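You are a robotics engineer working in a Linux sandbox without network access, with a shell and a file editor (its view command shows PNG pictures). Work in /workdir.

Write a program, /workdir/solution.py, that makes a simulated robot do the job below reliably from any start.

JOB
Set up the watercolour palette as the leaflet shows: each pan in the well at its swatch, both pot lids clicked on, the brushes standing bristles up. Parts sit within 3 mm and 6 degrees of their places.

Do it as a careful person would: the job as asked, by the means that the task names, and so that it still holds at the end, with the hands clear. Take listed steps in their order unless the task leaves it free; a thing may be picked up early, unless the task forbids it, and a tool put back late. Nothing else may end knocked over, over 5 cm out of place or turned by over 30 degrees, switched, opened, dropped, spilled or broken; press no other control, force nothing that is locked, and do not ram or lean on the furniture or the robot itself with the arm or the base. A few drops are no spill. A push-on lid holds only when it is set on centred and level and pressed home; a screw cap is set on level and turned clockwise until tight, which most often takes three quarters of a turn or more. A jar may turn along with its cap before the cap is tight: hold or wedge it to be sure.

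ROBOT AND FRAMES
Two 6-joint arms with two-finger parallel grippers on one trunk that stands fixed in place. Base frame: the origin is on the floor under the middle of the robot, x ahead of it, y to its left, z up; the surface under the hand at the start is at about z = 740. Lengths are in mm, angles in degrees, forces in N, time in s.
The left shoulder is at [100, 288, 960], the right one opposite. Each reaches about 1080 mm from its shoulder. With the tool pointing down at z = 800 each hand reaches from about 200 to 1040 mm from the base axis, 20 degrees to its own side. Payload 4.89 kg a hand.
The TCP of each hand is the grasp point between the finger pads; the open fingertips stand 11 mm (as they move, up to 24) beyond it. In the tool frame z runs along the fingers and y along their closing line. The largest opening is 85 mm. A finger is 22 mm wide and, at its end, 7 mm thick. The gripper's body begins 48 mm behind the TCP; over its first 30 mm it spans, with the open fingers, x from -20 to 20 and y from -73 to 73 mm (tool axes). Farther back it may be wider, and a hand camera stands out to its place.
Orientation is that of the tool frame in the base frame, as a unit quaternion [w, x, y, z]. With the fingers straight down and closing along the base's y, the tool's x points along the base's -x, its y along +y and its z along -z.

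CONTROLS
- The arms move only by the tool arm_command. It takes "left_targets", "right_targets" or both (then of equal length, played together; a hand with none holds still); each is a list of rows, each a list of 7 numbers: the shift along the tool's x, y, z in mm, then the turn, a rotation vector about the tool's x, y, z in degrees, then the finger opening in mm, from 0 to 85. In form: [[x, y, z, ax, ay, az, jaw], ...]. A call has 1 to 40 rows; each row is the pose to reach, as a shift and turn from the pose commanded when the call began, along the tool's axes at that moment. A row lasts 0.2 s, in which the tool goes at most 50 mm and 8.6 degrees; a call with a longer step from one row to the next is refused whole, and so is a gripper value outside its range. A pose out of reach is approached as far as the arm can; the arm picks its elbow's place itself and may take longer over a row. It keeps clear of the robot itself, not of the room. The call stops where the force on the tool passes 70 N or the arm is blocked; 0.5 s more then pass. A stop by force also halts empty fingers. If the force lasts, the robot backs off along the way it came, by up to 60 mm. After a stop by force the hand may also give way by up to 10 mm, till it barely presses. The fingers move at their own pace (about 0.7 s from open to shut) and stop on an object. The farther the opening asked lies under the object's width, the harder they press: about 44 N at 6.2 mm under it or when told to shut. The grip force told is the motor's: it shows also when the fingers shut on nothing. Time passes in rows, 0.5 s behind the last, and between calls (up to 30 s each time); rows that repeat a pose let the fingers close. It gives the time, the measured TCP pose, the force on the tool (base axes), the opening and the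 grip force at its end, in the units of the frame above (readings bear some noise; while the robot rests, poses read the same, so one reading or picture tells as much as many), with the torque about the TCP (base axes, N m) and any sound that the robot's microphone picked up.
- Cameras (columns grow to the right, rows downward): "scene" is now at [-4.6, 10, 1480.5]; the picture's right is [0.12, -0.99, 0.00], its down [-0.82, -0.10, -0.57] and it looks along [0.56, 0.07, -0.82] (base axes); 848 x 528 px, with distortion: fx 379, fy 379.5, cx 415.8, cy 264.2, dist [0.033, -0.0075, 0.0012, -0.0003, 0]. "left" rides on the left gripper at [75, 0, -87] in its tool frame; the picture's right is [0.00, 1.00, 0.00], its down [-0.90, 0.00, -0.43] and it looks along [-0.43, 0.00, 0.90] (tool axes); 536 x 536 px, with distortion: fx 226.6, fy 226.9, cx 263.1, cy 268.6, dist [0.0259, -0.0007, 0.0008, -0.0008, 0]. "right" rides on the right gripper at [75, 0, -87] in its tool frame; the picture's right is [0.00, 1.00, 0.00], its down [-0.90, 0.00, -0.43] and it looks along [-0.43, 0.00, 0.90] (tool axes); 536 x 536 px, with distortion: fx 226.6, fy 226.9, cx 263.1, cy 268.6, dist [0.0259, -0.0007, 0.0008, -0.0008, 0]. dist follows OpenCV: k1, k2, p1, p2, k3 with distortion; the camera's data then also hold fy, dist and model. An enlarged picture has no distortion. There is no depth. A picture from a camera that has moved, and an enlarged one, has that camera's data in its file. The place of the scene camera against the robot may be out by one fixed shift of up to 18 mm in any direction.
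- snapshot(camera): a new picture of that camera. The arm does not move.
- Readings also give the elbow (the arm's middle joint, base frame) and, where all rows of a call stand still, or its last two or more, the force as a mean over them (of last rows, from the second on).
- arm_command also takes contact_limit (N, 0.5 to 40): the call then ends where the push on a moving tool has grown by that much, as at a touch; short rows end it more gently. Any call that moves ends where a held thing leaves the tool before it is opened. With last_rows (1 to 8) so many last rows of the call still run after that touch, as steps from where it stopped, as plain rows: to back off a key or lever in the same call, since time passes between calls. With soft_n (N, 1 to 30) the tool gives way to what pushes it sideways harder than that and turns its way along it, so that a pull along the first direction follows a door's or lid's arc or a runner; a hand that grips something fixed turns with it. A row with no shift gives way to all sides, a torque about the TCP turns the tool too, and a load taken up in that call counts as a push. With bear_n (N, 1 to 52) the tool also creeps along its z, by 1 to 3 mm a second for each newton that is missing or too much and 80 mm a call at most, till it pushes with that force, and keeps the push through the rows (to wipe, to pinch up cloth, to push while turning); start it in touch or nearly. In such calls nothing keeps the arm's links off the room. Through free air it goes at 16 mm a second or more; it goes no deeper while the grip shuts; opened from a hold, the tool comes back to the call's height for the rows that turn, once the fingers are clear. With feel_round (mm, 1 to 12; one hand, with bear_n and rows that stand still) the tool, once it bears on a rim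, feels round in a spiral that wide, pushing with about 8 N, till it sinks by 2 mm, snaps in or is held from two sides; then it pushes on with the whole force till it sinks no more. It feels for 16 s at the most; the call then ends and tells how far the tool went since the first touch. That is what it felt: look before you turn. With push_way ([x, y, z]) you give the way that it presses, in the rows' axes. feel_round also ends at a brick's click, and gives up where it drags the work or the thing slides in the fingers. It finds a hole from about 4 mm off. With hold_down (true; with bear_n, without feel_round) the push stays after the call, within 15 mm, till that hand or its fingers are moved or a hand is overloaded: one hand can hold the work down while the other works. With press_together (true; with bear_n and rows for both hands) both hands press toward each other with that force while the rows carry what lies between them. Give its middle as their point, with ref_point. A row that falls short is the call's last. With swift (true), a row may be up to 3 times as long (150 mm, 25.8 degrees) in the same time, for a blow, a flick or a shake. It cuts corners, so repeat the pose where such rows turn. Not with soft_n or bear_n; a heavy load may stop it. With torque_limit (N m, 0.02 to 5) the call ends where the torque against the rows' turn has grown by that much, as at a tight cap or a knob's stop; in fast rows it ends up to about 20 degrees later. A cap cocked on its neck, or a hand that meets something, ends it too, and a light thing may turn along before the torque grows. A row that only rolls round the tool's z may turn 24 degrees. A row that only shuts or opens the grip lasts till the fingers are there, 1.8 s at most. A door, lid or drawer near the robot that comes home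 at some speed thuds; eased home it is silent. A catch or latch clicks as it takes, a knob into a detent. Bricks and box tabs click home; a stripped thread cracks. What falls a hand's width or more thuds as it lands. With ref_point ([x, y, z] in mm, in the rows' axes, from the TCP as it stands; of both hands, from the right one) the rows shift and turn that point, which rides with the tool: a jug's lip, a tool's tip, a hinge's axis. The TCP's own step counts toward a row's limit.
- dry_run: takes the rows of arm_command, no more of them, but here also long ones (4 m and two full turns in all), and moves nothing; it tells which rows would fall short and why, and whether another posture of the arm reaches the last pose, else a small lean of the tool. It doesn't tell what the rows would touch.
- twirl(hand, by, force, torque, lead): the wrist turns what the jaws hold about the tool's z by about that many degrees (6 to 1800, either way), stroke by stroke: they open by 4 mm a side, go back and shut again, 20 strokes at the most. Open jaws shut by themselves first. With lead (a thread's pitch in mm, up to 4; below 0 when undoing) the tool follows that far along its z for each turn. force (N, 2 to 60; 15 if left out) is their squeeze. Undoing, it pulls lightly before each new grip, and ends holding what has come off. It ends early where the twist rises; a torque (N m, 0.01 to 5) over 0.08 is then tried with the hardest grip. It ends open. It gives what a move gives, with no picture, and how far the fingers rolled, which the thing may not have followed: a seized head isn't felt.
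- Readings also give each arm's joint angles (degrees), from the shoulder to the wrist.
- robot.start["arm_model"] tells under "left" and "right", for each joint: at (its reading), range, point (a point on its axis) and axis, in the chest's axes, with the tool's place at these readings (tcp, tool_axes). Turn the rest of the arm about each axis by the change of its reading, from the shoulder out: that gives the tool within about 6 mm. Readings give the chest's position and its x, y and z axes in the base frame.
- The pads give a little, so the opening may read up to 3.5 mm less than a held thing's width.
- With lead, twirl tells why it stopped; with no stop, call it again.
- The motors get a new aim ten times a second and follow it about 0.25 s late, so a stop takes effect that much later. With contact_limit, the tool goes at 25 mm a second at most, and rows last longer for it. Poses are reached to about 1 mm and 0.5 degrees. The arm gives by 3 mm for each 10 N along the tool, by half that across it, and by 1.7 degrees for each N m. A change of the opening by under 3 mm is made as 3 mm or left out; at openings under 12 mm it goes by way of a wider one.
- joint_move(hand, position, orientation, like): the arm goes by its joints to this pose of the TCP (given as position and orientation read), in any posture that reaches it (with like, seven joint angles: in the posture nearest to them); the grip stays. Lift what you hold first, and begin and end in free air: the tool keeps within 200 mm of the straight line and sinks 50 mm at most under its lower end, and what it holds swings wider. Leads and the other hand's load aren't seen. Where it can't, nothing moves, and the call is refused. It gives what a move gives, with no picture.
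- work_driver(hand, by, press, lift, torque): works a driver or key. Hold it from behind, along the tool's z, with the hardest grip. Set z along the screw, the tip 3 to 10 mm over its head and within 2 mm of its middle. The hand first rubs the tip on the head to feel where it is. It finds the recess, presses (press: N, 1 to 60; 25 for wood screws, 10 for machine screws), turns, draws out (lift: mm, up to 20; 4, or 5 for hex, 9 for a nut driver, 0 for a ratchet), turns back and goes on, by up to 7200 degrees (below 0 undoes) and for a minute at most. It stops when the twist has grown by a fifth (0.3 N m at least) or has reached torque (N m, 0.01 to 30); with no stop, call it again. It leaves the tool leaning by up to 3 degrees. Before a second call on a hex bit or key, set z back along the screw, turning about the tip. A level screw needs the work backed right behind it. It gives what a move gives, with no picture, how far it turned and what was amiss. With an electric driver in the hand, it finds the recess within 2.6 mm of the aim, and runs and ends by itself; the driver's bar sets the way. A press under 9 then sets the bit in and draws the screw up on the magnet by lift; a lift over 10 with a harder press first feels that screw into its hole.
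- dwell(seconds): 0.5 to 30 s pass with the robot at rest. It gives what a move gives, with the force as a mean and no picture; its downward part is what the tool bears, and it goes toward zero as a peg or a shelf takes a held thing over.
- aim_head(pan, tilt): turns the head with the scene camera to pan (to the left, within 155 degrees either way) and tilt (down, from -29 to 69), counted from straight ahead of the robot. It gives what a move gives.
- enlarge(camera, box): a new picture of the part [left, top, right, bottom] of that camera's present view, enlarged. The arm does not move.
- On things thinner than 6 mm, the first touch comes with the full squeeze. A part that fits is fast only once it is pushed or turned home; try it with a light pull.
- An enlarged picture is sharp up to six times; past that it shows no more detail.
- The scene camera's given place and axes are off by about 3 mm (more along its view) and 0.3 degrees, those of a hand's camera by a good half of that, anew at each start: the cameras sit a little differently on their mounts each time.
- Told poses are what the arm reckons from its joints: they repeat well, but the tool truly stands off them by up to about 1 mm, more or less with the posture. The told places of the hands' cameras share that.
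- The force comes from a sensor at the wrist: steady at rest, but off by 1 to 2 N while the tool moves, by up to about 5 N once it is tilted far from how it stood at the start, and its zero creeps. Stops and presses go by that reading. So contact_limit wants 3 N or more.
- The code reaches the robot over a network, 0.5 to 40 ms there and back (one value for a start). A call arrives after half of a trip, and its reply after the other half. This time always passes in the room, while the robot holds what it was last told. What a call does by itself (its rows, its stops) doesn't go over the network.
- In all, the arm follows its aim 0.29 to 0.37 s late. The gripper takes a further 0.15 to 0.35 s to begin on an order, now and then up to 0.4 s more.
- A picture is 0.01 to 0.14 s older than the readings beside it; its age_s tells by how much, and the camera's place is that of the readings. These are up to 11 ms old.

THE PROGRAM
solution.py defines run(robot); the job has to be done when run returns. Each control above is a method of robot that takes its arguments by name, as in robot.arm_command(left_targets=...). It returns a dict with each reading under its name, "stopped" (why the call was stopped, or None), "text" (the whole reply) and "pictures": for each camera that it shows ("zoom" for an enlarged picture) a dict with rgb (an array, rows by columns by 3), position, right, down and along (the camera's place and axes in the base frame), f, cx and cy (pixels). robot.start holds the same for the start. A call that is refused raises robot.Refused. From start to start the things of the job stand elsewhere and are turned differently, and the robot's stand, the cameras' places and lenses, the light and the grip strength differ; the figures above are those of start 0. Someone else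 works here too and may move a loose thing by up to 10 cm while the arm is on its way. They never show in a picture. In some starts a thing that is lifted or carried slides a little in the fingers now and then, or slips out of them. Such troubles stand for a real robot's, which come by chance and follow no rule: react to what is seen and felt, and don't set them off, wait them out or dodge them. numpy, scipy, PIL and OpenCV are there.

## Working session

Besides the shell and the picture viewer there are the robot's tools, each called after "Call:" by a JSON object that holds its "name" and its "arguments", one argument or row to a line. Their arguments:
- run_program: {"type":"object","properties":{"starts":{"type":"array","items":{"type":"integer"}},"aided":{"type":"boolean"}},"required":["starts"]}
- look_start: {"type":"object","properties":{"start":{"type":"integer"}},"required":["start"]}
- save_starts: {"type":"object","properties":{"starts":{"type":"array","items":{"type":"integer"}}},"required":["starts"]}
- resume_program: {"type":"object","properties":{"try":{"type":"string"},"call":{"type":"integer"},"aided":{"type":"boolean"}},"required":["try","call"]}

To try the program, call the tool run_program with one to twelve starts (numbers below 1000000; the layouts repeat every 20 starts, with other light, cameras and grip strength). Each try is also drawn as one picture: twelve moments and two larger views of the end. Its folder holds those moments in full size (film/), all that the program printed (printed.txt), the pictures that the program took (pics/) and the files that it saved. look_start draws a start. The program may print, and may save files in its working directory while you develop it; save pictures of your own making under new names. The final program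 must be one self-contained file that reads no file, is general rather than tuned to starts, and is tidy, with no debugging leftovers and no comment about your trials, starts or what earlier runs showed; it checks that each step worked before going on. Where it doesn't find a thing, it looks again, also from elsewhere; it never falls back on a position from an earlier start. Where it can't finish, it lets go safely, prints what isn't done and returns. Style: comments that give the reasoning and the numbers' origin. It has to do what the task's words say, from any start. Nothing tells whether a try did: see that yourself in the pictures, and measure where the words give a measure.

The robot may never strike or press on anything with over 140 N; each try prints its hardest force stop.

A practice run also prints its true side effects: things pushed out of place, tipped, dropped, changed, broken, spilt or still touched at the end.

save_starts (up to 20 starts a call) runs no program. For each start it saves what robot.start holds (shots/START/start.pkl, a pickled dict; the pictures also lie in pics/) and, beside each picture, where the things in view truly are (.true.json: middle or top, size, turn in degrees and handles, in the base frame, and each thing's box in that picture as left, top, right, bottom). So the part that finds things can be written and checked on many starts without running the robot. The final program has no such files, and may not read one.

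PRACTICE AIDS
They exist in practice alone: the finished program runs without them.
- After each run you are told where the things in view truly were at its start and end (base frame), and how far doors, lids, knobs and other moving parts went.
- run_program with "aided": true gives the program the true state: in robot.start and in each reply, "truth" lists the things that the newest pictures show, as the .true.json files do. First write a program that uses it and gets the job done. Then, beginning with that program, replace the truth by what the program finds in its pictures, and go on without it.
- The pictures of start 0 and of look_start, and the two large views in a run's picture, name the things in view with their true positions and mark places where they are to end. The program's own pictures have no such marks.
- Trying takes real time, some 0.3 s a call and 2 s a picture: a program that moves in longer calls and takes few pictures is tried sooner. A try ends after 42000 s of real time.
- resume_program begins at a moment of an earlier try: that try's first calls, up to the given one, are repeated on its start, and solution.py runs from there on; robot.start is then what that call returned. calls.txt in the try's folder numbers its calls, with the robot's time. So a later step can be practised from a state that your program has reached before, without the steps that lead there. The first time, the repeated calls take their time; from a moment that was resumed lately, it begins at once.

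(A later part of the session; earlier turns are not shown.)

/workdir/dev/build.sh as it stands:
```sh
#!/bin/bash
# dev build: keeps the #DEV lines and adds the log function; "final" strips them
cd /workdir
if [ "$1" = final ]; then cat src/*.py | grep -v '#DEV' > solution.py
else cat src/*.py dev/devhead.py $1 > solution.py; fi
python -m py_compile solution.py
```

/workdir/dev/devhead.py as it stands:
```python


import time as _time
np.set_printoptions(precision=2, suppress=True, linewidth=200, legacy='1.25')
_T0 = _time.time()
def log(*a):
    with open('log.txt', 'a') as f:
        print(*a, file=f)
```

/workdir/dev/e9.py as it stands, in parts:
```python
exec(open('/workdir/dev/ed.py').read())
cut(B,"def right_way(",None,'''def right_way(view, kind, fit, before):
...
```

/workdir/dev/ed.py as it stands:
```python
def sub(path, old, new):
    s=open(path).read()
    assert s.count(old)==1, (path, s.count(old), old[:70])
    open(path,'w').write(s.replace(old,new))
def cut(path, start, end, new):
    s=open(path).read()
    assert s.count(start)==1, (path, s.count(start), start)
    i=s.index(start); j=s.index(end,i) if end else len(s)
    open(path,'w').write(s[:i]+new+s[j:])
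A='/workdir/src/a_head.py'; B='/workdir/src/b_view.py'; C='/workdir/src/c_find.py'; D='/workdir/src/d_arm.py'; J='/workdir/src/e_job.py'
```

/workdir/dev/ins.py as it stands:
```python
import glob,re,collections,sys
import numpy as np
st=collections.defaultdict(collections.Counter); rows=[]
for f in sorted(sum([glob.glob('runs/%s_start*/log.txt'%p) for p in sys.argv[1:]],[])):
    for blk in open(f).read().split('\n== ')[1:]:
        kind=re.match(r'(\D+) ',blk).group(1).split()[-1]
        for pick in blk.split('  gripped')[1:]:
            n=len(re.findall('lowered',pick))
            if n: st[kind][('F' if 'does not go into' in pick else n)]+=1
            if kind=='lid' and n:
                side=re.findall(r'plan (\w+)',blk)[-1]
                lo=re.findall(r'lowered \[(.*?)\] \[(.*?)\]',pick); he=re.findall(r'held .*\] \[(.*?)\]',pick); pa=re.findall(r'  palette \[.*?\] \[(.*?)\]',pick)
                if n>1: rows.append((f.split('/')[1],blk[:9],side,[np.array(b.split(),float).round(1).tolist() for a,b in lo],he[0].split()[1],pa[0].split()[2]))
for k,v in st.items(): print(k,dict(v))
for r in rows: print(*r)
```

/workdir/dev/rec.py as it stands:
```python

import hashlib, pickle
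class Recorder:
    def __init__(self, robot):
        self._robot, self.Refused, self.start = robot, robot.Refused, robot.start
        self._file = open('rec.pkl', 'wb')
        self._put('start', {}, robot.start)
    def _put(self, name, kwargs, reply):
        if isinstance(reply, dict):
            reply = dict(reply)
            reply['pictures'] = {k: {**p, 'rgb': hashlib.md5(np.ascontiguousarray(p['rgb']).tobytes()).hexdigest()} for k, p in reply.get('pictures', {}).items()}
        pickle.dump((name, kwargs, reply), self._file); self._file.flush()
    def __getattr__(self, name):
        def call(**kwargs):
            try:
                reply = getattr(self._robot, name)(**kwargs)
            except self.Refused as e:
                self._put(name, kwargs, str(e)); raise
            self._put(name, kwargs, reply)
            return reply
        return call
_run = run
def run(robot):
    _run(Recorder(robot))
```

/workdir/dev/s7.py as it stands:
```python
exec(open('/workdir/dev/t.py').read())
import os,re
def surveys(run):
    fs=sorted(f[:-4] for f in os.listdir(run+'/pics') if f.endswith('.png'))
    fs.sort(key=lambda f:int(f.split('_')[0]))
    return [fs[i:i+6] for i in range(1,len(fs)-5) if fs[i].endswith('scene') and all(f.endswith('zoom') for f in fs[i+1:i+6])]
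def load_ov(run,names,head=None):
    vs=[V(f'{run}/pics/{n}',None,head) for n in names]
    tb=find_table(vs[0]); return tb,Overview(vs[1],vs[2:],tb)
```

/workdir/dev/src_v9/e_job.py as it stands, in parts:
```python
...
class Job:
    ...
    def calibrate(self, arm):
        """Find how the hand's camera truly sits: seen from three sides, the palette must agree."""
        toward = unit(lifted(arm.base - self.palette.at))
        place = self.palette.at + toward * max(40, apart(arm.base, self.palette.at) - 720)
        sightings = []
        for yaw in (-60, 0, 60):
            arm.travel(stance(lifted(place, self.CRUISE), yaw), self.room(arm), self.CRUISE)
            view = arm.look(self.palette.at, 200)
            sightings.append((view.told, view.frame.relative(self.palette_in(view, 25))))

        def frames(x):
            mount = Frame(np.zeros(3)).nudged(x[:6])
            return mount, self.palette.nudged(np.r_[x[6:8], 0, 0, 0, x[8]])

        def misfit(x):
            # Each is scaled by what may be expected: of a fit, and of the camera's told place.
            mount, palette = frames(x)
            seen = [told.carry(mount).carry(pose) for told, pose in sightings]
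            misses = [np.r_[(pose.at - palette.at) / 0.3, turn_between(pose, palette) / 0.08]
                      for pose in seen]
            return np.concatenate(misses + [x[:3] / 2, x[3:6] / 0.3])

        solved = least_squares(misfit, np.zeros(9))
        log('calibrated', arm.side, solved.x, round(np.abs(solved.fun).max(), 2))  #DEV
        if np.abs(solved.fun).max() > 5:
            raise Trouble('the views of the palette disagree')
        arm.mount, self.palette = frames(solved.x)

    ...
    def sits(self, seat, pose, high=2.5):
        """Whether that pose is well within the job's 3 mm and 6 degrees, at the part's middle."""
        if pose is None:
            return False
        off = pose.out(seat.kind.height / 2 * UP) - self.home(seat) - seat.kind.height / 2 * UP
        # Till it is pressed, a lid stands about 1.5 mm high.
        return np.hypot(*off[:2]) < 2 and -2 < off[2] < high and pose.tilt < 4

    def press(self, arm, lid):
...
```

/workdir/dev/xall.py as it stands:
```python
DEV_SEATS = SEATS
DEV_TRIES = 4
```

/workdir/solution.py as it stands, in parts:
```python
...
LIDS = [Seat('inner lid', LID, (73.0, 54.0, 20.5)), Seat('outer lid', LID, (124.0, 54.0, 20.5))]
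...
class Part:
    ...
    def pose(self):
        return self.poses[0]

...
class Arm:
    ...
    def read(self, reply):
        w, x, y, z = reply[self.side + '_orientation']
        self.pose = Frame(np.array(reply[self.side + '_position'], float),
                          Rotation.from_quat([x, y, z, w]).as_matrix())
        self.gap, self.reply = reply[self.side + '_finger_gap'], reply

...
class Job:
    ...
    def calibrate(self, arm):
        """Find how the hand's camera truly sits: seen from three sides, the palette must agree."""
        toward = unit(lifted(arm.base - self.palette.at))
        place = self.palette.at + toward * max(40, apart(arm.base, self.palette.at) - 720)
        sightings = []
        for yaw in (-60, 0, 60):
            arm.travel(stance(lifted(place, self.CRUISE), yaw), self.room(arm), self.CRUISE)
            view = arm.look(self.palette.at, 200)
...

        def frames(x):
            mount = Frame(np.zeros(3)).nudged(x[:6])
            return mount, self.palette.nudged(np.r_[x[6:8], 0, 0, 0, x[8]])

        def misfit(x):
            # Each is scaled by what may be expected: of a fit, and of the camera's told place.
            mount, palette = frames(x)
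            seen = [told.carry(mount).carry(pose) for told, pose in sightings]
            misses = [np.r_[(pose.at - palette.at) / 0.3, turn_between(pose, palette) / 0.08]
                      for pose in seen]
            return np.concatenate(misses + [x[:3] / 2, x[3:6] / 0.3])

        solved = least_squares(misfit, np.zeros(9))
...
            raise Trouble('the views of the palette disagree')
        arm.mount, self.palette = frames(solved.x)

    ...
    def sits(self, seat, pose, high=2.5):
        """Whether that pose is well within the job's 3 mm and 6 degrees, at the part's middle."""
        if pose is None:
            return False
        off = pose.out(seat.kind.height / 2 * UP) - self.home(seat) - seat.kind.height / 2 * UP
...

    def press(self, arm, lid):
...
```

```bash
cd /workdir && python - <<'E'
exec(open('dev/ed.py').read())
sub(J,'''        # Till it is pressed, a lid stands about 1.5 mm high.
        return np.hypot(*off[:2]) < 2 and -2 < off[2] < high and pose.tilt < 4
''','''        # Till it is pressed, a lid stands about 1.5 mm high; only round its pot can it get so low.
        aside = 3 if seat in LIDS else 2
        return np.hypot(*off[:2]) < aside and -2 < off[2] < high and pose.tilt < 4
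''')
sub(J,"if np.abs(solved.fun).max() > 5:","if np.abs(solved.fun).max() > 9:")
E
diff -r dev/src_v9 src | grep '^[<>]' | cut -c1-150; dev/build.sh final; awk 'length>100{print FILENAME": "FNR}' solution.py; python -m pyflakes solution.py 2>&1 | head; wc -l solution.py
```

```text
> def fit_palette(view, standing, guess, search, sigma):
>     """A long search may end on a lower edge, or one well on; then it begins from all round."""
>     def fit(start, reach):
>         return fit_outline(view, palette_outline(standing), start, reach, sigma, search / 9)
> 
>     fits = [fit(guess, search)]
>     if fits[0].support < 0.85 and search > 12:
>         fits += [fit(guess.nudged(np.r_[x, y, 0, 0, 0, 0]), search / 3)
>                  for x, y in product(np.linspace(-0.75, 0.75, 4) * search, repeat=2)]
>     return best_fit(fits)
> 
> 
<         return fit_outline(overview.whole, palette_outline(standing), guess, search,
<                            (9, 9, 9, 0.2, 0.2, 3), search / 8)
>         return fit_palette(overview.whole, standing, guess, search, (9, 9, 9, 0.2, 0.2, 3))
>     def feel(self, width):
>         """Bearing on a rim, feel round in a spiral that wide till the load sinks; then ease off."""
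>         force, down = 8, (-UP @ self.aim.axes).tolist()
>         self.read(self.robot.arm_command(**self.targets([self.aim] * 2), bear_n=force,
>                                          feel_round=width, push_way=down))
>         log('  felt', self.pose.at - self.aim.at, self.reply['stopped'], self.reply.get('heard'))  #DEV
>         # Only where nothing is found does the call run out, and leave its push on.
>         self.aim = raised(self.pose, 0 if self.reply['stopped'] else -self.GIVE * force)
>         self.go(self.pose)
> 
<     def palette_in(self, view, search=6.0, held=()):
<         """The palette's pose as this picture from a hand shows it."""
<         fit = fit_outline(view, palette_outline(self.standing() + list(held)), self.palette,
<                           search, (9, 9, 3, 0.5, 0.5, 2), search / 10)
>     def palette_in(self, arm, view, search=6.0, held=()):
>         """The palette's pose as this picture from that hand shows it."""
>         standing, sigma = self.standing() + list(held), (9, 9, 3, 0.5, 0.5, 2)
>         fit = fit_palette(view, standing, self.palette, search, sigma)
>         if fit.count < 60:      # little of it shows round a seat at its corner, so look wider
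>             fit = fit_palette(arm.look(self.palette.at, 300), standing, self.palette, search, sigma)
<             sightings.append((view.told, view.frame.relative(self.palette_in(view, 25))))
>             sightings.append((view.told, view.frame.relative(self.palette_in(arm, view, 30))))
<         if np.abs(solved.fun).max() > 5:
>         if np.abs(solved.fun).max() > 9:
<         self.calibrate(self.arms[0])
>         self.calibrate(self.arms[len(self.failures[None]) % 2])     # after a failure, the other
<         self.palette = self.palette_in(view, held=[column(kind, self.palette.into(fit.pose.at))])
>         hanging = column(kind, self.palette.into(fit.pose.at))
>         self.palette = self.palette_in(arm, view, held=[hanging])
> 
>         def height():
>             return self.palette.into(arm.pose.out(move.held.at))[2] - home[2]
> 
<             if self.palette.into(arm.pose.out(move.held.at))[2] < home[2] + depth + 1.5:
>             if height() < depth + 1.5:
<             foot = self.palette.into(arm.pose.out(move.held.at))
<             log('  lowered', foot - home, touched, arm.reply[arm.side + '_contact_force'])  #DEV
<             if foot[2] - home[2] < 0.45 * depth:
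>                 if seat.kind is LID and height() > 0.45 * depth:    # but a lid has no bevel
>                     arm.feel(2)
>             log('  lowered', self.palette.into(arm.pose.out(move.held.at)) - home, touched, arm.reply[arm.side + '_contact_force'])  #DEV
>             if height() < 0.45 * depth:
<                 move.held = arm.pose.relative(raised(arm.pose.carry(move.held), -foot[2]))
>                 move.held = arm.pose.relative(raised(arm.pose.carry(move.held), depth - height()))
<         rise = min(headroom(part.kind, part.pose, arm.aim) + 30, self.CRUISE + 10 - arm.aim.at[2])
<         arm.go(raised(arm.aim, rise), 12)
>         rise = min(headroom(part.kind, part.pose, arm.aim), self.CRUISE - 20 - arm.aim.at[2])
>         arm.go(raised(arm.aim, max(rise, 0) + 30), 12)
<         self.palette = self.palette_in(view, held=[column(kind, home)])
>         self.palette = self.palette_in(arm, view, held=[column(kind, home)])
<         # Till it is pressed, a lid stands about 1.5 mm high.
<         return np.hypot(*off[:2]) < 2 and -2 < off[2] < high and pose.tilt < 4
>         # Till it is pressed, a lid stands about 1.5 mm high; only round its pot can it get so low.
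>         aside = 3 if seat in LIDS else 2
>         return np.hypot(*off[:2]) < aside and -2 < off[2] < high and pose.tilt < 4
python3.13: No module named pyflakes
1963 solution.py
```

```bash
cd /workdir && python dev/ends.py runs/037_start5[1-9] 2>&1 | tail -30; cat dev/ends.py
```

```text
start51 inner lid SNAP off 1.1 z -0.2 tilt 0.3 | outer lid SNAP off 0.6 z -0.0 tilt 0.3 | red brush off 0.1 z -0.0 tilt 0.4 | blue brush off 0.1 z 0.0 tilt 0.1
start52 inner lid SNAP off 0.2 z 0.5 tilt 0.2 | outer lid off 0.7 z 0.1 tilt 0.4 | red brush off 0.1 z -0.0 tilt 0.1 | blue brush off 0.0 z -0.0 tilt 0.3
start53 inner lid SNAP off 0.4 z 0.6 tilt 0.1 | outer lid off 0.8 z 0.5 tilt 0.4 | red brush off 0.1 z -0.0 tilt 0.2 | blue brush off 0.2 z -0.0 tilt 0.6
start54 inner lid SNAP off 0.7 z 0.5 tilt 0.1 | outer lid SNAP off 0.3 z 0.4 tilt 0.3 | red brush off 0.3 z -0.0 tilt 0.2 | blue brush off 0.1 z -0.0 tilt 0.3
start55 inner lid SNAP off 0.4 z 0.2 tilt 0.1 | outer lid off 0.4 z 0.2 tilt 0.3 | red brush off 0.2 z -0.0 tilt 0.1 | blue brush off 0.1 z -0.0 tilt 0.1
start56 inner lid SNAP off 0.4 z 0.2 tilt 0.3 | outer lid SNAP off 1.1 z 0.4 tilt 0.1 | red brush off 0.2 z 0.0 tilt 0.1 | blue brush off 0.2 z 0.0 tilt 0.2
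start57 inner lid SNAP off 0.5 z 0.1 tilt 0.1 | outer lid SNAP off 0.4 z 0.3 tilt 0.4 | red brush off 0.2 z -0.0 tilt 0.2 | blue brush off 0.2 z -0.0 tilt 0.2
start58 inner lid SNAP off 0.0 z -0.3 tilt 0.2 | outer lid SNAP off 0.4 z 0.3 tilt 0.3 | red brush off 0.2 z 0.0 tilt 0.5 | blue brush off 0.1 z -0.0 tilt 0.9
start59 inner lid SNAP off 0.5 z 0.3 tilt 0.7 | outer lid SNAP off 0.8 z 0.4 tilt 0.2 | red brush off 0.2 z -0.0 tilt 0.4 | blue brush off 0.1 z 0.0 tilt 0.3
# the palette as the last survey of each run shows it, and the lid and brush lines of the log
exec(open('/workdir/dev/s7.py').read())
import sys
tiles=[]
for run in sys.argv[1:]:
    sv=surveys(run); views=[V(f'{run}/pics/{n}') for n in sv[-1]]
    tb=find_table(views[0]); ov=Overview(views[1],views[2:],tb)
    pal=find_palette(ov,tb,[column(s.kind,np.array(s.place)) for s in SEATS]).pose
    v=ov.whole
    uv=v.project(pal.out(box_corners((-155,-92,-22),(155,92,0)).tolist()+[(132,-8,118),(124,54,40)]))
    lo=np.maximum(uv.min(0)-6,0).astype(int); hi=(uv.max(0)+6).astype(int)
    # render from the sharper tiles, along the whole view's rays
    u,w=np.meshgrid(np.linspace(lo[0],hi[0],480),np.linspace(lo[1],hi[1],330))
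    rays=np.stack([(u-v.middle[0])/v.focal[0],(w-v.middle[1])/v.focal[1],np.ones_like(u)],-1)*800
    im=ov.colours(v.frame.out(rays)).astype(np.uint8).copy()
    cv2.putText(im,run.split('_')[-1],(4,18),0,0.6,(255,0,255),2); tiles.append(im)
    if os.path.exists(run+'/log.txt'):
        L=open(run+'/log.txt').read().split('\n== '); last={}
        for blk in L[1:]:
            name=re.match(r'(\D+) ',blk).group(1)
            c=re.findall(r'check \[(.*?)\] \[(.*?)\]',blk)
            if ('lid' in name or 'brush' in name) and c:
                off=np.array(c[-1][0].split(),float); t=np.array(c[-1][1].split(),float)
                last[name]='%s%s off %.1f z %.1f tilt %.1f'%(name,' SNAP'*('snap' in blk),np.hypot(*off[:2]),off[2],t[0])
        print(run.split('_')[-1],' | '.join(last.values()))
while len(tiles)%3: tiles.append(np.zeros_like(tiles[0]))
Image.fromarray(np.vstack([np.hstack(tiles[i:i+3]) for i in range(0,len(tiles),3)])).save('/workdir/v/a.png')
```

```bash
cd /workdir && for s in 52 53 55; do echo "## $s"; grep -h "^== .*lid\|^== .*brush\|REPLY.*snap\|TROUBLE" runs/037_start$s/log.txt | cut -c1-120; done
```

```text
## 52
TROUBLE the fingers did not close on it
== inner lid 485.9 672
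  REPLY 536.4 snap None [723.8  95.9 819.7] 0.0
== outer lid 543.1 764
  REPLY 582.2 snap None [717.2  50.2 818.2] 0.0
== red brush 589.4 834
== outer lid 589.4 883
== blue brush 589.4 900
== outer lid 589.4 952
== red brush 589.4 968
## 53
== inner lid 449.1 624
  REPLY 486.9 snap None [798.4  94.4 818.2] 0.0
== outer lid 494.9 694
  REPLY 536.7 snap None [794.9  49.8 817.7] 0.0
== red brush 494.9 765
== outer lid 494.9 806
== blue brush 494.9 820
== outer lid 622.4 864
== red brush 622.4 883
## 55
== inner lid 368.6 617
  REPLY 467.3 snap None [627.1 103.9 817.6] 0.0
== outer lid 368.6 679
  REPLY 507.1 snap None [625.   52.6 817.8] 0.0
== red brush 368.6 740
== outer lid 368.6 781
== blue brush 368.6 795
== outer lid 368.6 839
== red brush 368.6 854
```

View /workdir/v/a.png

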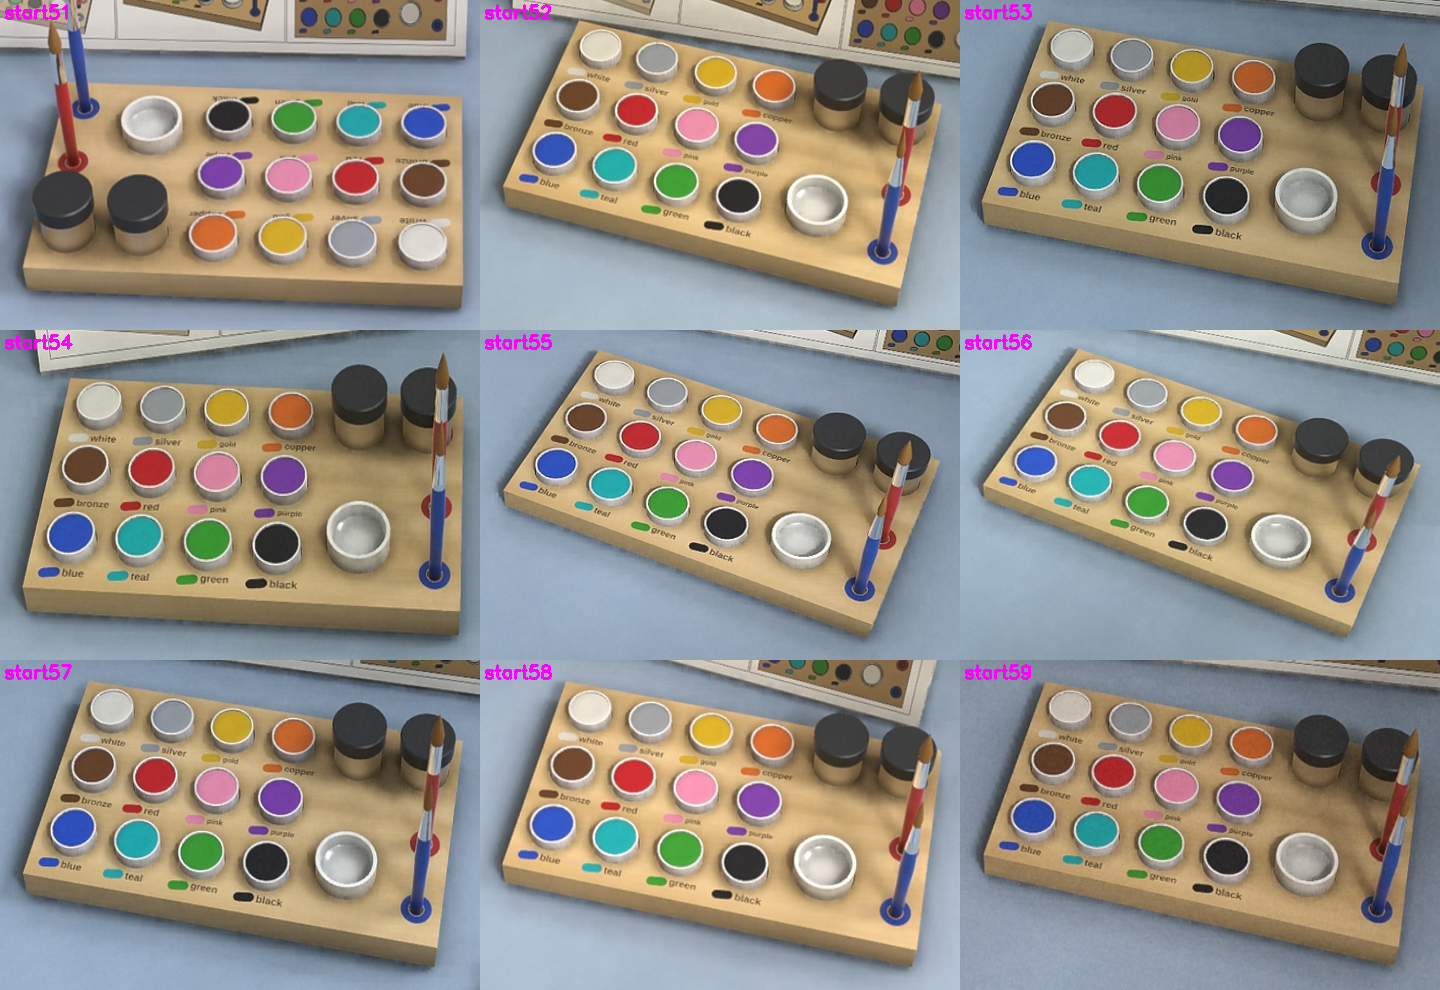

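```bash
cd /workdir && cp -r src dev/src_v10 && dev/build.sh "dev/xall.py dev/rec.py" && df -h /workdir | tail -1
```

```text
/dev/vda        252G   11G   71G  14% /
```

Call:
{"name": "run_program", "arguments": {
  "starts": [60,61,62,63,64,65,66,67,68,69]
}}

```text
start 60: the program ran to its end; ended at 692 s after 530 calls; force stops 0; side effects: none; picture: runs/041_start60/film.png
truly, at the start (base frame, mm): wooden palette middle [594.0, 126.0, 751.0], turned -85.0 degrees; deep white pan middle [379.0, 334.0, 746.0], turned 24.0 degrees; deep silver pan middle [440.0, 198.0, 746.0], turned -91.0 degrees; deep gold pan middle [442.0, 349.0, 746.0], turned -179.0 degrees; deep copper pan middle [641.0, 349.0, 746.0], turned -64.0 degrees; deep bronze pan middle [455.0, 118.0, 746.0], turned -148.0 degrees; deep red pan middle [405.0, 473.0, 746.0], turned 173.0 degrees; deep pink pan middle [444.0, 292.0, 746.0], turned -66.0 degrees; deep purple pan middle [563.0, 369.0, 746.0], turned 27.0 degrees; deep blue pan middle [371.0, 114.0, 746.0], turned -92.0 degrees; deep teal pan middle [495.0, 354.0, 746.0], turned -78.0 degrees; deep green pan middle [437.0, 415.0, 746.0], turned 167.0 degrees; deep black pan middle [561.0, 461.0, 746.0], turned -6.0 degrees; steel water pot middle [667.0, -95.0, 757.0], turned -68.0 degrees; steel water pot middle [447.0, -9.0, 757.0], turned -67.0 degrees; mixing dish middle [371.0, 235.0, 748.0], turned 149.0 degrees
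truly, at the end (base frame, mm): wooden palette middle [594.0, 126.0, 751.0], turned -85.0 degrees; deep white pan middle [640.0, 253.0, 763.0], turned 11.0 degrees; deep silver pan middle [644.0, 205.0, 763.0], turned -139.0 degrees; deep gold pan middle [649.0, 157.0, 763.0], turned -154.0 degrees; deep copper pan middle [654.0, 109.0, 763.0], turned -137.0 degrees; deep bronze pan middle [587.0, 247.0, 763.0], turned -136.0 degrees; deep red pan middle [591.0, 200.0, 763.0], turned 79.0 degrees; deep pink pan middle [596.0, 152.0, 763.0], turned -114.0 degrees; deep purple pan middle [599.0, 104.0, 763.0], turned -34.0 degrees; deep blue pan middle [533.0, 243.0, 763.0], turned -79.0 degrees; deep teal pan middle [537.0, 195.0, 763.0], turned -139.0 degrees; deep green pan middle [542.0, 147.0, 763.0], turned 95.0 degrees; deep black pan middle [546.0, 99.0, 763.0], turned -101.0 degrees; steel water pot middle [655.0, 58.0, 774.0], turned -93.0 degrees; steel water pot middle [659.0, 7.0, 774.0], turned -44.0 degrees; mixing dish middle [562.0, 45.0, 765.0], turned 126.0 degrees
outer pot: the left arm was stopped: stopped in row 5 (left hand): the held thing left the tool; the commanded pose is now the measured one
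The palette is set up.

start 61: the program ran to its end; ended at 678 s after 507 calls; force stops 0; side effects: none; picture: runs/041_start61/film.png
truly, at the start (base frame, mm): wooden palette middle [761.0, 131.0, 751.0], turned -89.0 degrees; deep white pan middle [568.0, 380.0, 746.0], turned -98.0 degrees; deep silver pan middle [558.0, 166.0, 746.0], turned 34.0 degrees; deep gold pan middle [594.0, 314.0, 746.0], turned -121.0 degrees; deep copper pan middle [813.0, 345.0, 746.0], turned -87.0 degrees; deep bronze pan middle [623.0, 161.0, 746.0], turned 13.0 degrees; deep red pan middle [634.0, 417.0, 746.0], turned -102.0 degrees; deep pink pan middle [588.0, 233.0, 746.0], turned -83.0 degrees; deep purple pan middle [719.0, 327.0, 746.0], turned 9.0 degrees; deep blue pan middle [632.0, 41.0, 746.0], turned -7.0 degrees; deep teal pan middle [660.0, 325.0, 746.0], turned -88.0 degrees; deep green pan middle [634.0, 470.0, 746.0], turned -89.0 degrees; deep black pan middle [822.0, 397.0, 746.0], turned -6.0 degrees; steel water pot middle [789.0, -94.0, 757.0], turned -156.0 degrees; steel water pot middle [674.0, -80.0, 757.0], turned 93.0 degrees; mixing dish middle [614.0, -27.0, 748.0], turned 9.0 degrees
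truly, at the end (base frame, mm): wooden palette middle [761.0, 131.0, 751.0], turned -89.0 degrees; deep white pan middle [817.0, 254.0, 763.0], turned -110.0 degrees; deep silver pan middle [818.0, 206.0, 763.0], turned -26.0 degrees; deep gold pan middle [818.0, 158.0, 763.0], turned 170.0 degrees; deep copper pan middle [819.0, 110.0, 763.0], turned -76.0 degrees; deep bronze pan middle [763.0, 253.0, 763.0], turned 50.0 degrees; deep red pan middle [764.0, 206.0, 763.0], turned -67.0 degrees; deep pink pan middle [765.0, 157.0, 763.0], turned -131.0 degrees; deep purple pan middle [766.0, 109.0, 763.0], turned 10.0 degrees; deep blue pan middle [708.0, 252.0, 763.0], turned -30.0 degrees; deep teal pan middle [710.0, 204.0, 763.0], turned -111.0 degrees; deep green pan middle [711.0, 156.0, 763.0], turned -89.0 degrees; deep black pan middle [711.0, 109.0, 763.0], turned -6.0 degrees; steel water pot middle [817.0, 8.0, 774.0], turned -97.0 degrees; steel water pot middle [816.0, 59.0, 774.0], turned 68.0 degrees; mixing dish middle [722.0, 52.0, 765.0], turned -2.0 degrees
bronze pan: it is not where it was seen
The palette is set up.

start 62: the program ran to its end; ended at 636 s after 492 calls; force stops 0; side effects: none; picture: runs/041_start62/film.png
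truly, at the start (base frame, mm): wooden palette middle [664.0, 122.0, 751.0], turned -87.0 degrees; deep white pan middle [518.0, 378.0, 746.0], turned -155.0 degrees; deep silver pan middle [493.0, 182.0, 746.0], turned -134.0 degrees; deep gold pan middle [420.0, 365.0, 746.0], turned -52.0 degrees; deep copper pan middle [805.0, 330.0, 746.0], turned -95.0 degrees; deep bronze pan middle [420.0, 19.0, 746.0], turned -24.0 degrees; deep red pan middle [628.0, 447.0, 746.0], turned -82.0 degrees; deep pink pan middle [457.0, 266.0, 746.0], turned -38.0 degrees; deep purple pan middle [612.0, 328.0, 746.0], turned -167.0 degrees; deep blue pan middle [478.0, 118.0, 746.0], turned 155.0 degrees; deep teal pan middle [526.0, 275.0, 746.0], turned 47.0 degrees; deep green pan middle [471.0, 474.0, 746.0], turned 28.0 degrees; deep black pan middle [843.0, 395.0, 746.0], turned -3.0 degrees; steel water pot middle [649.0, -73.0, 757.0], turned -84.0 degrees; steel water pot middle [558.0, -117.0, 757.0], turned -24.0 degrees; mixing dish middle [469.0, -138.0, 748.0], turned -84.0 degrees
truly, at the end (base frame, mm): wooden palette middle [664.0, 122.0, 751.0], turned -87.0 degrees; deep white pan middle [717.0, 247.0, 763.0], turned -168.0 degrees; deep silver pan middle [718.0, 199.0, 763.0], turned 167.0 degrees; deep gold pan middle [721.0, 151.0, 763.0], turned -136.0 degrees; deep copper pan middle [723.0, 103.0, 763.0], turned -94.0 degrees; deep bronze pan middle [662.0, 245.0, 763.0], turned -71.0 degrees; deep red pan middle [665.0, 196.0, 763.0], turned 158.0 degrees; deep pink pan middle [667.0, 148.0, 763.0], turned -86.0 degrees; deep purple pan middle [669.0, 100.0, 763.0], turned 144.0 degrees; deep blue pan middle [609.0, 241.0, 763.0], turned 166.0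 degrees; deep teal pan middle [611.0, 194.0, 763.0], turned -2.0 degrees; deep green pan middle [614.0, 146.0, 763.0], turned -56.0 degrees; deep black pan middle [616.0, 98.0, 763.0], turned -98.0 degrees; steel water pot middle [724.0, 1.0, 774.0], turned -84.0 degrees; steel water pot middle [721.0, 52.0, 774.0], turned 24.0 degrees; mixing dish middle [628.0, 42.0, 765.0], turned -36.0 degrees
The palette is set up.

start 63: the program ran to its end; ended at 668 s after 498 calls; force stops 0; side effects: none; picture: runs/041_start63/film.png
truly, at the start (base frame, mm): wooden palette middle [690.0, 123.0, 751.0], turned -90.0 degrees; deep white pan middle [657.0, 393.0, 746.0], turned -57.0 degrees; deep silver pan middle [497.0, 217.0, 746.0], turned 81.0 degrees; deep gold pan middle [457.0, 290.0, 746.0], turned 157.0 degrees; deep copper pan middle [794.0, 308.0, 746.0], turned -85.0 degrees; deep bronze pan middle [471.0, -41.0, 746.0], turned 74.0 degrees; deep red pan middle [784.0, 471.0, 746.0], turned 69.0 degrees; deep pink pan middle [545.0, 159.0, 746.0], turned -179.0 degrees; deep purple pan middle [716.0, 358.0, 746.0], turned -81.0 degrees; deep blue pan middle [536.0, 76.0, 746.0], turned 62.0 degrees; deep teal pan middle [554.0, 335.0, 746.0], turned 15.0 degrees; deep green pan middle [631.0, 519.0, 746.0], turned -121.0 degrees; deep black pan middle [773.0, 394.0, 746.0], turned 64.0 degrees; steel water pot middle [838.0, -105.0, 757.0], turned -120.0 degrees; steel water pot middle [542.0, 6.0, 757.0], turned -45.0 degrees; mixing dish middle [576.0, -203.0, 748.0], turned 86.0 degrees
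truly, at the end (base frame, mm): wooden palette middle [690.0, 123.0, 751.0], turned -90.0 degrees; deep white pan middle [748.0, 245.0, 763.0], turned -94.0 degrees; deep silver pan middle [748.0, 197.0, 763.0], turned 63.0 degrees; deep gold pan middle [748.0, 149.0, 763.0], turned 83.0 degrees; deep copper pan middle [748.0, 101.0, 763.0], turned -157.0 degrees; deep bronze pan middle [694.0, 245.0, 763.0], turned 98.0 degrees; deep red pan middle [694.0, 197.0, 763.0], turned 58.0 degrees; deep pink pan middle [694.0, 149.0, 763.0], turned 144.0 degrees; deep purple pan middle [694.0, 101.0, 763.0], turned -141.0 degrees; deep blue pan middle [640.0, 244.0, 763.0], turned 86.0 degrees; deep teal pan middle [640.0, 197.0, 763.0], turned -33.0 degrees; deep green pan middle [640.0, 149.0, 763.0], turned -146.0 degrees; deep black pan middle [641.0, 101.0, 763.0], turned 64.0 degrees; steel water pot middle [745.0, -1.0, 774.0], turned -120.0 degrees; steel water pot middle [745.0, 50.0, 774.0], turned -11.0 degrees; mixing dish middle [651.0, 45.0, 765.0], turned 158.0 degrees
silver pan: it is not where it was seen
The palette is set up.

start 64: the program ran to its end; ended at 619 s after 492 calls; force stops 0; side effects: none; picture: runs/041_start64/film.png
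truly, at the start (base frame, mm): wooden palette middle [601.0, 126.0, 751.0], turned -94.0 degrees; deep white pan middle [465.0, 462.0, 746.0], turned 150.0 degrees; deep silver pan middle [431.0, 301.0, 746.0], turned 73.0 degrees; deep gold pan middle [354.0, 317.0, 746.0], turned -152.0 degrees; deep copper pan middle [634.0, 354.0, 746.0], turned -97.0 degrees; deep bronze pan middle [369.0, 162.0, 746.0], turned -127.0 degrees; deep red pan middle [606.0, 483.0, 746.0], turned -8.0 degrees; deep pink pan middle [460.0, 168.0, 746.0], turned -20.0 degrees; deep purple pan middle [458.0, 238.0, 746.0], turned -114.0 degrees; deep blue pan middle [443.0, 92.0, 746.0], turned -62.0 degrees; deep teal pan middle [574.0, 387.0, 746.0], turned -126.0 degrees; deep green pan middle [412.0, 401.0, 746.0], turned 133.0 degrees; deep black pan middle [706.0, 446.0, 746.0], turned 44.0 degrees; steel water pot middle [625.0, -86.0, 757.0], turned 84.0 degrees; steel water pot middle [533.0, -92.0, 757.0], turned -89.0 degrees; mixing dish middle [401.0, -37.0, 748.0], turned 61.0 degrees
truly, at the end (base frame, mm): wooden palette middle [601.0, 126.0, 751.0], turned -94.0 degrees; deep white pan middle [669.0, 243.0, 763.0], turned 65.0 degrees; deep silver pan middle [665.0, 196.0, 763.0], turned 12.0 degrees; deep gold pan middle [661.0, 148.0, 763.0], turned -105.0 degrees; deep copper pan middle [657.0, 100.0, 763.0], turned -50.0 degrees; deep bronze pan middle [615.0, 247.0, 763.0], turned -115.0 degrees; deep red pan middle [611.0, 200.0, 763.0], turned -32.0 degrees; deep pink pan middle [607.0, 152.0, 763.0], turned -20.0 degrees; deep purple pan middle [604.0, 104.0, 763.0], turned -53.0 degrees; deep blue pan middle [561.0, 252.0, 763.0], turned -50.0 degrees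; deep teal pan middle [557.0, 204.0, 763.0], turned 162.0 degrees; deep green pan middle [554.0, 156.0, 763.0], turned 157.0 degrees; deep black pan middle [550.0, 108.0, 763.0], turned -53.0 degrees; steel water pot middle [645.0, -1.0, 774.0], turned 118.0 degrees; steel water pot middle [649.0, 48.0, 774.0], turned -65.0 degrees; mixing dish middle [555.0, 51.0, 765.0], turned 50.0 degrees
The palette is set up.

start 65: the program ran to its end; ended at 706 s after 535 calls; force stops 0; side effects: none; picture: runs/041_start65/film.png
truly, at the start (base frame, mm): wooden palette middle [665.0, 177.0, 751.0], turned -91.0 degrees; deep white pan middle [543.0, 450.0, 746.0], turned 114.0 degrees; deep silver pan middle [496.0, 123.0, 746.0], turned 41.0 degrees; deep gold pan middle [497.0, 376.0, 746.0], turned -157.0 degrees; deep copper pan middle [692.0, 375.0, 746.0], turned 58.0 degrees; deep bronze pan middle [507.0, 185.0, 746.0], turned 72.0 degrees; deep red pan middle [642.0, 462.0, 746.0], turned 122.0 degrees; deep pink pan middle [492.0, 276.0, 746.0], turned -94.0 degrees; deep purple pan middle [609.0, 384.0, 746.0], turned -114.0 degrees; deep blue pan middle [413.0, 155.0, 746.0], turned 27.0 degrees; deep teal pan middle [555.0, 378.0, 746.0], turned -90.0 degrees; deep green pan middle [430.0, 464.0, 746.0], turned 21.0 degrees; deep black pan middle [798.0, 523.0, 746.0], turned 5.0 degrees; steel water pot middle [728.0, -17.0, 757.0], turned -64.0 degrees; steel water pot middle [516.0, 62.0, 757.0], turned -98.0 degrees; mixing dish middle [580.0, -183.0, 748.0], turned -116.0 degrees
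truly, at the end (base frame, mm): wooden palette middle [665.0, 177.0, 751.0], turned -91.0 degrees; deep white pan middle [725.0, 298.0, 763.0], turned 103.0 degrees; deep silver pan middle [724.0, 250.0, 763.0], turned 29.0 degrees; deep gold pan middle [723.0, 203.0, 763.0], turned -97.0 degrees; deep copper pan middle [723.0, 154.0, 763.0], turned 70.0 degrees; deep bronze pan middle [671.0, 299.0, 763.0], turned 82.0 degrees; deep red pan middle [671.0, 251.0, 763.0], turned 27.0 degrees; deep pink pan middle [670.0, 203.0, 763.0], turned -47.0 degrees; deep purple pan middle [669.0, 155.0, 763.0], turned -78.0 degrees; deep blue pan middle [617.0, 299.0, 763.0], turned 51.0 degrees; deep teal pan middle [617.0, 252.0, 763.0], turned -53.0 degrees; deep green pan middle [616.0, 204.0, 763.0], turned 46.0 degrees; deep black pan middle [615.0, 156.0, 763.0], turned 6.0 degrees; steel water pot middle [718.0, 103.0, 774.0], turned -64.0 degrees; steel water pot middle [716.0, 53.0, 774.0], turned -145.0 degrees; mixing dish middle [624.0, 100.0, 765.0], turned -128.0 degrees
outer lid: the right arm was stopped: stopped in row 6 (right hand): the held thing left the tool; the commanded pose is now the measured one
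The palette is set up.

start 66: the program ran to its end; ended at 697 s after 508 calls; force stops 0; side effects: none; picture: runs/041_start66/film.png
truly, at the start (base frame, mm): wooden palette middle [708.0, 99.0, 751.0], turned -89.0 degrees; deep white pan middle [671.0, 393.0, 746.0], turned -115.0 degrees; deep silver pan middle [521.0, 205.0, 746.0], turned -161.0 degrees; deep gold pan middle [538.0, 375.0, 746.0], turned -108.0 degrees; deep copper pan middle [836.0, 243.0, 746.0], turned -94.0 degrees; deep bronze pan middle [518.0, -20.0, 746.0], turned 42.0 degrees; deep red pan middle [750.0, 513.0, 746.0], turned -64.0 degrees; deep pink pan middle [543.0, 264.0, 746.0], turned 160.0 degrees; deep purple pan middle [776.0, 297.0, 746.0], turned -55.0 degrees; deep blue pan middle [518.0, 122.0, 746.0], turned -21.0 degrees; deep teal pan middle [648.0, 298.0, 746.0], turned 118.0 degrees; deep green pan middle [629.0, 484.0, 746.0], turned -131.0 degrees; deep black pan middle [854.0, 441.0, 746.0], turned -42.0 degrees; steel water pot middle [849.0, -63.0, 757.0], turned -69.0 degrees; steel water pot middle [772.0, -93.0, 757.0], turned -97.0 degrees; mixing dish middle [816.0, -230.0, 748.0], turned 76.0 degrees
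truly, at the end (base frame, mm): wooden palette middle [708.0, 99.0, 751.0], turned -89.0 degrees; deep white pan middle [764.0, 222.0, 763.0], turned -163.0 degrees; deep silver pan middle [765.0, 174.0, 763.0], turned -113.0 degrees; deep gold pan middle [766.0, 126.0, 763.0], turned 169.0 degrees; deep copper pan middle [766.0, 78.0, 763.0], turned -167.0 degrees; deep bronze pan middle [710.0, 221.0, 763.0], turned 66.0 degrees; deep red pan middle [711.0, 173.0, 763.0], turned -88.0 degrees; deep pink pan middle [712.0, 125.0, 763.0], turned 112.0 degrees; deep purple pan middle [712.0, 76.0, 763.0], turned -54.0 degrees; deep blue pan middle [656.0, 220.0, 763.0], turned -8.0 degrees; deep teal pan middle [656.0, 172.0, 763.0], turned 70.0 degrees; deep green pan middle [658.0, 124.0, 763.0], turned -143.0 degrees; deep black pan middle [658.0, 76.0, 763.0], turned -17.0 degrees; steel water pot middle [763.0, 27.0, 774.0], turned -21.0 degrees; steel water pot middle [764.0, -25.0, 774.0], turned -97.0 degrees; mixing dish middle [670.0, 20.0, 765.0], turned 148.0 degrees
The palette is set up.

start 67: the program ran to its end; ended at 751 s after 546 calls; force stops 0; side effects: none; picture: runs/041_start67/film.png
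truly, at the start (base frame, mm): wooden palette middle [634.0, 184.0, 751.0], turned -87.0 degrees; deep white pan middle [609.0, 518.0, 746.0], turned -151.0 degrees; deep silver pan middle [496.0, 296.0, 746.0], turned -115.0 degrees; deep gold pan middle [502.0, 414.0, 746.0], turned -108.0 degrees; deep copper pan middle [738.0, 396.0, 746.0], turned 109.0 degrees; deep bronze pan middle [501.0, 10.0, 746.0], turned 141.0 degrees; deep red pan middle [608.0, 444.0, 746.0], turned -91.0 degrees; deep pink pan middle [421.0, 313.0, 746.0], turned -40.0 degrees; deep purple pan middle [639.0, 378.0, 746.0], turned -87.0 degrees; deep blue pan middle [498.0, 72.0, 746.0], turned 101.0 degrees; deep teal pan middle [556.0, 396.0, 746.0], turned -96.0 degrees; deep green pan middle [536.0, 562.0, 746.0], turned -64.0 degrees; deep black pan middle [701.0, 492.0, 746.0], turned 160.0 degrees; steel water pot middle [703.0, -37.0, 757.0], turned -52.0 degrees; steel water pot middle [623.0, -38.0, 757.0], turned -98.0 degrees; mixing dish middle [465.0, 207.0, 748.0], turned 23.0 degrees
truly, at the end (base frame, mm): wooden palette middle [634.0, 184.0, 751.0], turned -87.0 degrees; deep white pan middle [686.0, 310.0, 763.0], turned 137.0 degrees; deep silver pan middle [688.0, 261.0, 763.0], turned 172.0 degrees; deep gold pan middle [690.0, 214.0, 763.0], turned 168.0 degrees; deep copper pan middle [693.0, 166.0, 763.0], turned 27.0 degrees; deep bronze pan middle [631.0, 307.0, 763.0], turned -135.0 degrees; deep red pan middle [634.0, 259.0, 763.0], turned -150.0 degrees; deep pink pan middle [637.0, 211.0, 763.0], turned -89.0 degrees; deep purple pan middle [640.0, 163.0, 763.0], turned -98.0 degrees; deep blue pan middle [577.0, 304.0, 763.0], turned 125.0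 degrees; deep teal pan middle [580.0, 256.0, 763.0], turned -156.0 degrees; deep green pan middle [583.0, 208.0, 763.0], turned -77.0 degrees; deep black pan middle [585.0, 160.0, 763.0], turned 63.0 degrees; steel water pot middle [696.0, 64.0, 774.0], turned -88.0 degrees; steel water pot middle [692.0, 115.0, 774.0], turned -135.0 degrees; mixing dish middle [599.0, 104.0, 765.0], turned -2.0 degrees
bronze pan: the left arm was stopped: stopped in row 5 (left hand): the held thing left the tool; the commanded pose is now the measured one
red pan: the left arm was stopped: stopped in row 2 (left hand): the held thing left the tool; the commanded pose is now the measured one
The palette is set up.

start 68: the program ran to its end; ended at 730 s after 539 calls; force stops 0; side effects: none; picture: runs/041_start68/film.png
truly, at the start (base frame, mm): wooden palette middle [641.0, 118.0, 751.0], turned -89.0 degrees; deep white pan middle [663.0, 403.0, 746.0], turned 18.0 degrees; deep silver pan middle [381.0, 281.0, 746.0], turned 65.0 degrees; deep gold pan middle [491.0, 410.0, 746.0], turned -104.0 degrees; deep copper pan middle [719.0, 313.0, 746.0], turned -65.0 degrees; deep bronze pan middle [496.0, 29.0, 746.0], turned 98.0 degrees; deep red pan middle [552.0, 485.0, 746.0], turned 56.0 degrees; deep pink pan middle [439.0, 156.0, 746.0], turned -96.0 degrees; deep purple pan middle [615.0, 319.0, 746.0], turned -118.0 degrees; deep blue pan middle [499.0, 113.0, 746.0], turned -33.0 degrees; deep teal pan middle [464.0, 313.0, 746.0], turned 26.0 degrees; deep green pan middle [435.0, 490.0, 746.0], turned -12.0 degrees; deep black pan middle [773.0, 436.0, 746.0], turned 8.0 degrees; steel water pot middle [708.0, -92.0, 757.0], turned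 -38.0 degrees; steel water pot middle [620.0, -93.0, 757.0], turned 133.0 degrees; mixing dish middle [412.0, -212.0, 748.0], turned -63.0 degrees
truly, at the end (base frame, mm): wooden palette middle [641.0, 118.0, 751.0], turned -89.0 degrees; deep white pan middle [697.0, 241.0, 763.0], turned 17.0 degrees; deep silver pan middle [698.0, 193.0, 763.0], turned -8.0 degrees; deep gold pan middle [699.0, 145.0, 763.0], turned -69.0 degrees; deep copper pan middle [699.0, 96.0, 763.0], turned -42.0 degrees; deep bronze pan middle [643.0, 239.0, 763.0], turned 109.0 degrees; deep red pan middle [644.0, 192.0, 763.0], turned 45.0 degrees; deep pink pan middle [644.0, 144.0, 763.0], turned -131.0 degrees; deep purple pan middle [645.0, 96.0, 763.0], turned -166.0 degrees; deep blue pan middle [589.0, 239.0, 763.0], turned -21.0 degrees; deep teal pan middle [590.0, 191.0, 763.0], turned -21.0 degrees; deep green pan middle [591.0, 143.0, 763.0], turned 0.0 degrees; deep black pan middle [591.0, 95.0, 763.0], turned 33.0 degrees; steel water pot middle [695.0, 45.0, 774.0], turned 10.0 degrees; steel water pot middle [696.0, -6.0, 774.0], turned 170.0 degrees; mixing dish middle [602.0, 40.0, 765.0], turned -3.0 degrees
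white pan: it is not where it was seen
The palette is set up.

start 69: the program ran to its end; ended at 692 s after 511 calls; force stops 0; side effects: none; picture: runs/041_start69/film.png
truly, at the start (base frame, mm): wooden palette middle [695.0, 171.0, 751.0], turned -90.0 degrees; deep white pan middle [667.0, 568.0, 746.0], turned 11.0 degrees; deep silver pan middle [556.0, 324.0, 746.0], turned -177.0 degrees; deep gold pan middle [543.0, 466.0, 746.0], turned 26.0 degrees; deep copper pan middle [822.0, 364.0, 746.0], turned 73.0 degrees; deep bronze pan middle [536.0, 163.0, 746.0], turned 90.0 degrees; deep red pan middle [769.0, 450.0, 746.0], turned 14.0 degrees; deep pink pan middle [479.0, 300.0, 746.0], turned -124.0 degrees; deep purple pan middle [703.0, 404.0, 746.0], turned 142.0 degrees; deep blue pan middle [472.0, 135.0, 746.0], turned -49.0 degrees; deep teal pan middle [632.0, 444.0, 746.0], turned -47.0 degrees; deep green pan middle [599.0, 545.0, 746.0], turned 142.0 degrees; deep black pan middle [724.0, 519.0, 746.0], turned 89.0 degrees; steel water pot middle [762.0, -41.0, 757.0], turned 11.0 degrees; steel water pot middle [695.0, -35.0, 757.0], turned -163.0 degrees; mixing dish middle [485.0, -188.0, 748.0], turned 142.0 degrees
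truly, at the end (base frame, mm): wooden palette middle [695.0, 171.0, 751.0], turned -90.0 degrees; deep white pan middle [754.0, 293.0, 763.0], turned -61.0 degrees; deep silver pan middle [753.0, 245.0, 763.0], turned 123.0 degrees; deep gold pan middle [754.0, 196.0, 763.0], turned 75.0 degrees; deep copper pan middle [753.0, 149.0, 763.0], turned 49.0 degrees; deep bronze pan middle [700.0, 292.0, 763.0], turned 101.0 degrees; deep red pan middle [700.0, 244.0, 763.0], turned -71.0 degrees; deep pink pan middle [700.0, 197.0, 763.0], turned -75.0 degrees; deep purple pan middle [700.0, 149.0, 763.0], turned 179.0 degrees; deep blue pan middle [646.0, 293.0, 763.0], turned -25.0 degrees; deep teal pan middle [645.0, 245.0, 763.0], turned -12.0 degrees; deep green pan middle [646.0, 197.0, 763.0], turned 142.0 degrees; deep black pan middle [646.0, 149.0, 763.0], turned 100.0 degrees; steel water pot middle [749.0, 46.0, 774.0], turned 83.0 degrees; steel water pot middle [750.0, 97.0, 774.0], turned -128.0 degrees; mixing dish middle [656.0, 92.0, 765.0], turned -158.0 degrees
The palette is set up.
```

```bash
cd /workdir && python dev/ends.py runs/041_start6? 2>&1 | tail -12; for s in 0 1 2 3 4 5 6 7 8 9; do echo -n "6$s snaps: "; grep -c "REPLY.*snap" runs/041_start6$s/log.txt; done; python dev/ins.py 041; grep -h "REPLY" runs/041_*/log.txt | grep -v snap | cut -c1-150; grep -h "felt" runs/041_*/log.txt | cut -c1-120
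```

```text
start60 inner lid SNAP off 0.4 z 0.6 tilt 0.1 | outer lid SNAP off 0.3 z -0.1 tilt 0.4 | red brush off 0.3 z 0.0 tilt 0.2 | blue brush off 0.2 z -0.0 tilt 0.3
start61 inner lid SNAP off 0.4 z 0.5 tilt 0.4 | outer lid off 0.4 z 0.7 tilt 0.1 | red brush off 0.3 z 0.0 tilt 0.1 | blue brush off 0.2 z -0.0 tilt 0.4
start62 inner lid SNAP off 0.2 z 0.4 tilt 0.1 | outer lid SNAP off 0.5 z 0.3 tilt 0.0 | red brush off 0.1 z -0.0 tilt 0.6 | blue brush off 0.1 z -0.0 tilt 0.2
start63 inner lid SNAP off 0.6 z -0.1 tilt 0.1 | outer lid SNAP off 0.6 z 0.5 tilt 0.2 | red brush off 0.2 z 0.0 tilt 0.3 | blue brush off 0.2 z -0.0 tilt 0.4
start64 inner lid SNAP off 0.2 z 0.1 tilt 0.1 | outer lid SNAP off 0.7 z 0.2 tilt 0.3 | red brush off 0.1 z 0.0 tilt 0.4 | blue brush off 0.1 z -0.0 tilt 0.2
start65 inner lid SNAP off 0.6 z 0.6 tilt 0.2 | outer lid off 1.1 z 0.5 tilt 0.2 | red brush off 0.1 z -0.0 tilt 0.2 | blue brush off 0.2 z -0.0 tilt 0.3
start66 inner lid SNAP off 0.5 z 0.2 tilt 0.4 | outer lid SNAP off 0.5 z 0.3 tilt 0.0 | red brush off 0.3 z 0.0 tilt 0.2 | blue brush off 0.3 z 0.0 tilt 0.5
start67 inner lid SNAP off 0.5 z 0.2 tilt 0.6 | outer lid SNAP off 0.9 z -0.0 tilt 0.7 | red brush off 0.1 z -0.0 tilt 0.2 | blue brush off 0.2 z -0.0 tilt 1.6
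start68 inner lid SNAP off 0.6 z 0.1 tilt 0.1 | outer lid SNAP off 0.3 z 0.3 tilt 0.3 | red brush off 0.2 z -0.0 tilt 0.3 | blue brush off 0.0 z -0.0 tilt 0.3
start69 inner lid SNAP off 0.9 z 0.3 tilt 0.2 | outer lid off 0.7 z 0.5 tilt 0.3 | red brush off 0.0 z -0.0 tilt 0.2 | blue brush off 0.0 z -0.0 tilt 0.3
60 snaps: 2
61 snaps: 2
62 snaps: 2
63 snaps: 2
64 snaps: 2
65 snaps: 2
66 snaps: 2
67 snaps: 2
68 snaps: 2
69 snaps: 2
pan {1: 118, 2: 1}
dish {1: 10}
pot {1: 20}
lid {1: 20}
brush {1: 27}
  REPLY 429.3 None stopped in row 5 (left hand): the held thing left the tool; the commanded pose is now the measured one [462.   -7.4 818.9] 28.8
  REPLY 522.5 None stopped in row 6 (right hand): the held thing left the tool; the commanded pose is now the measured one [617.3 -73.4 810.3] 33.6
  REPLY 156.0 None stopped in row 5 (left hand): the held thing left the tool; the commanded pose is now the measured one [507.2  25.9 810.5] 25.7
  REPLY 209.7 None stopped in row 2 (left hand): the held thing left the tool; the commanded pose is now the measured one [632.7 258.9 804.3] 21.4
  felt [ 1.7   1.2  -6.05] stopped in row 2 (right hand): it sank and bears again, or is held from two sides; the comman
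  felt [ 0.35  0.46 -7.17] stopped in row 2 (left hand): it sank and bears again, or is held from two sides; the command
  felt [ 0.81  1.22 -6.4 ] stopped in row 2 (left hand): it sank and bears again, or is held from two sides; the command
  felt [ 0.53 -0.76 -6.48] stopped in row 2 (right hand): it sank and bears again, or is held from two sides; the comman
```

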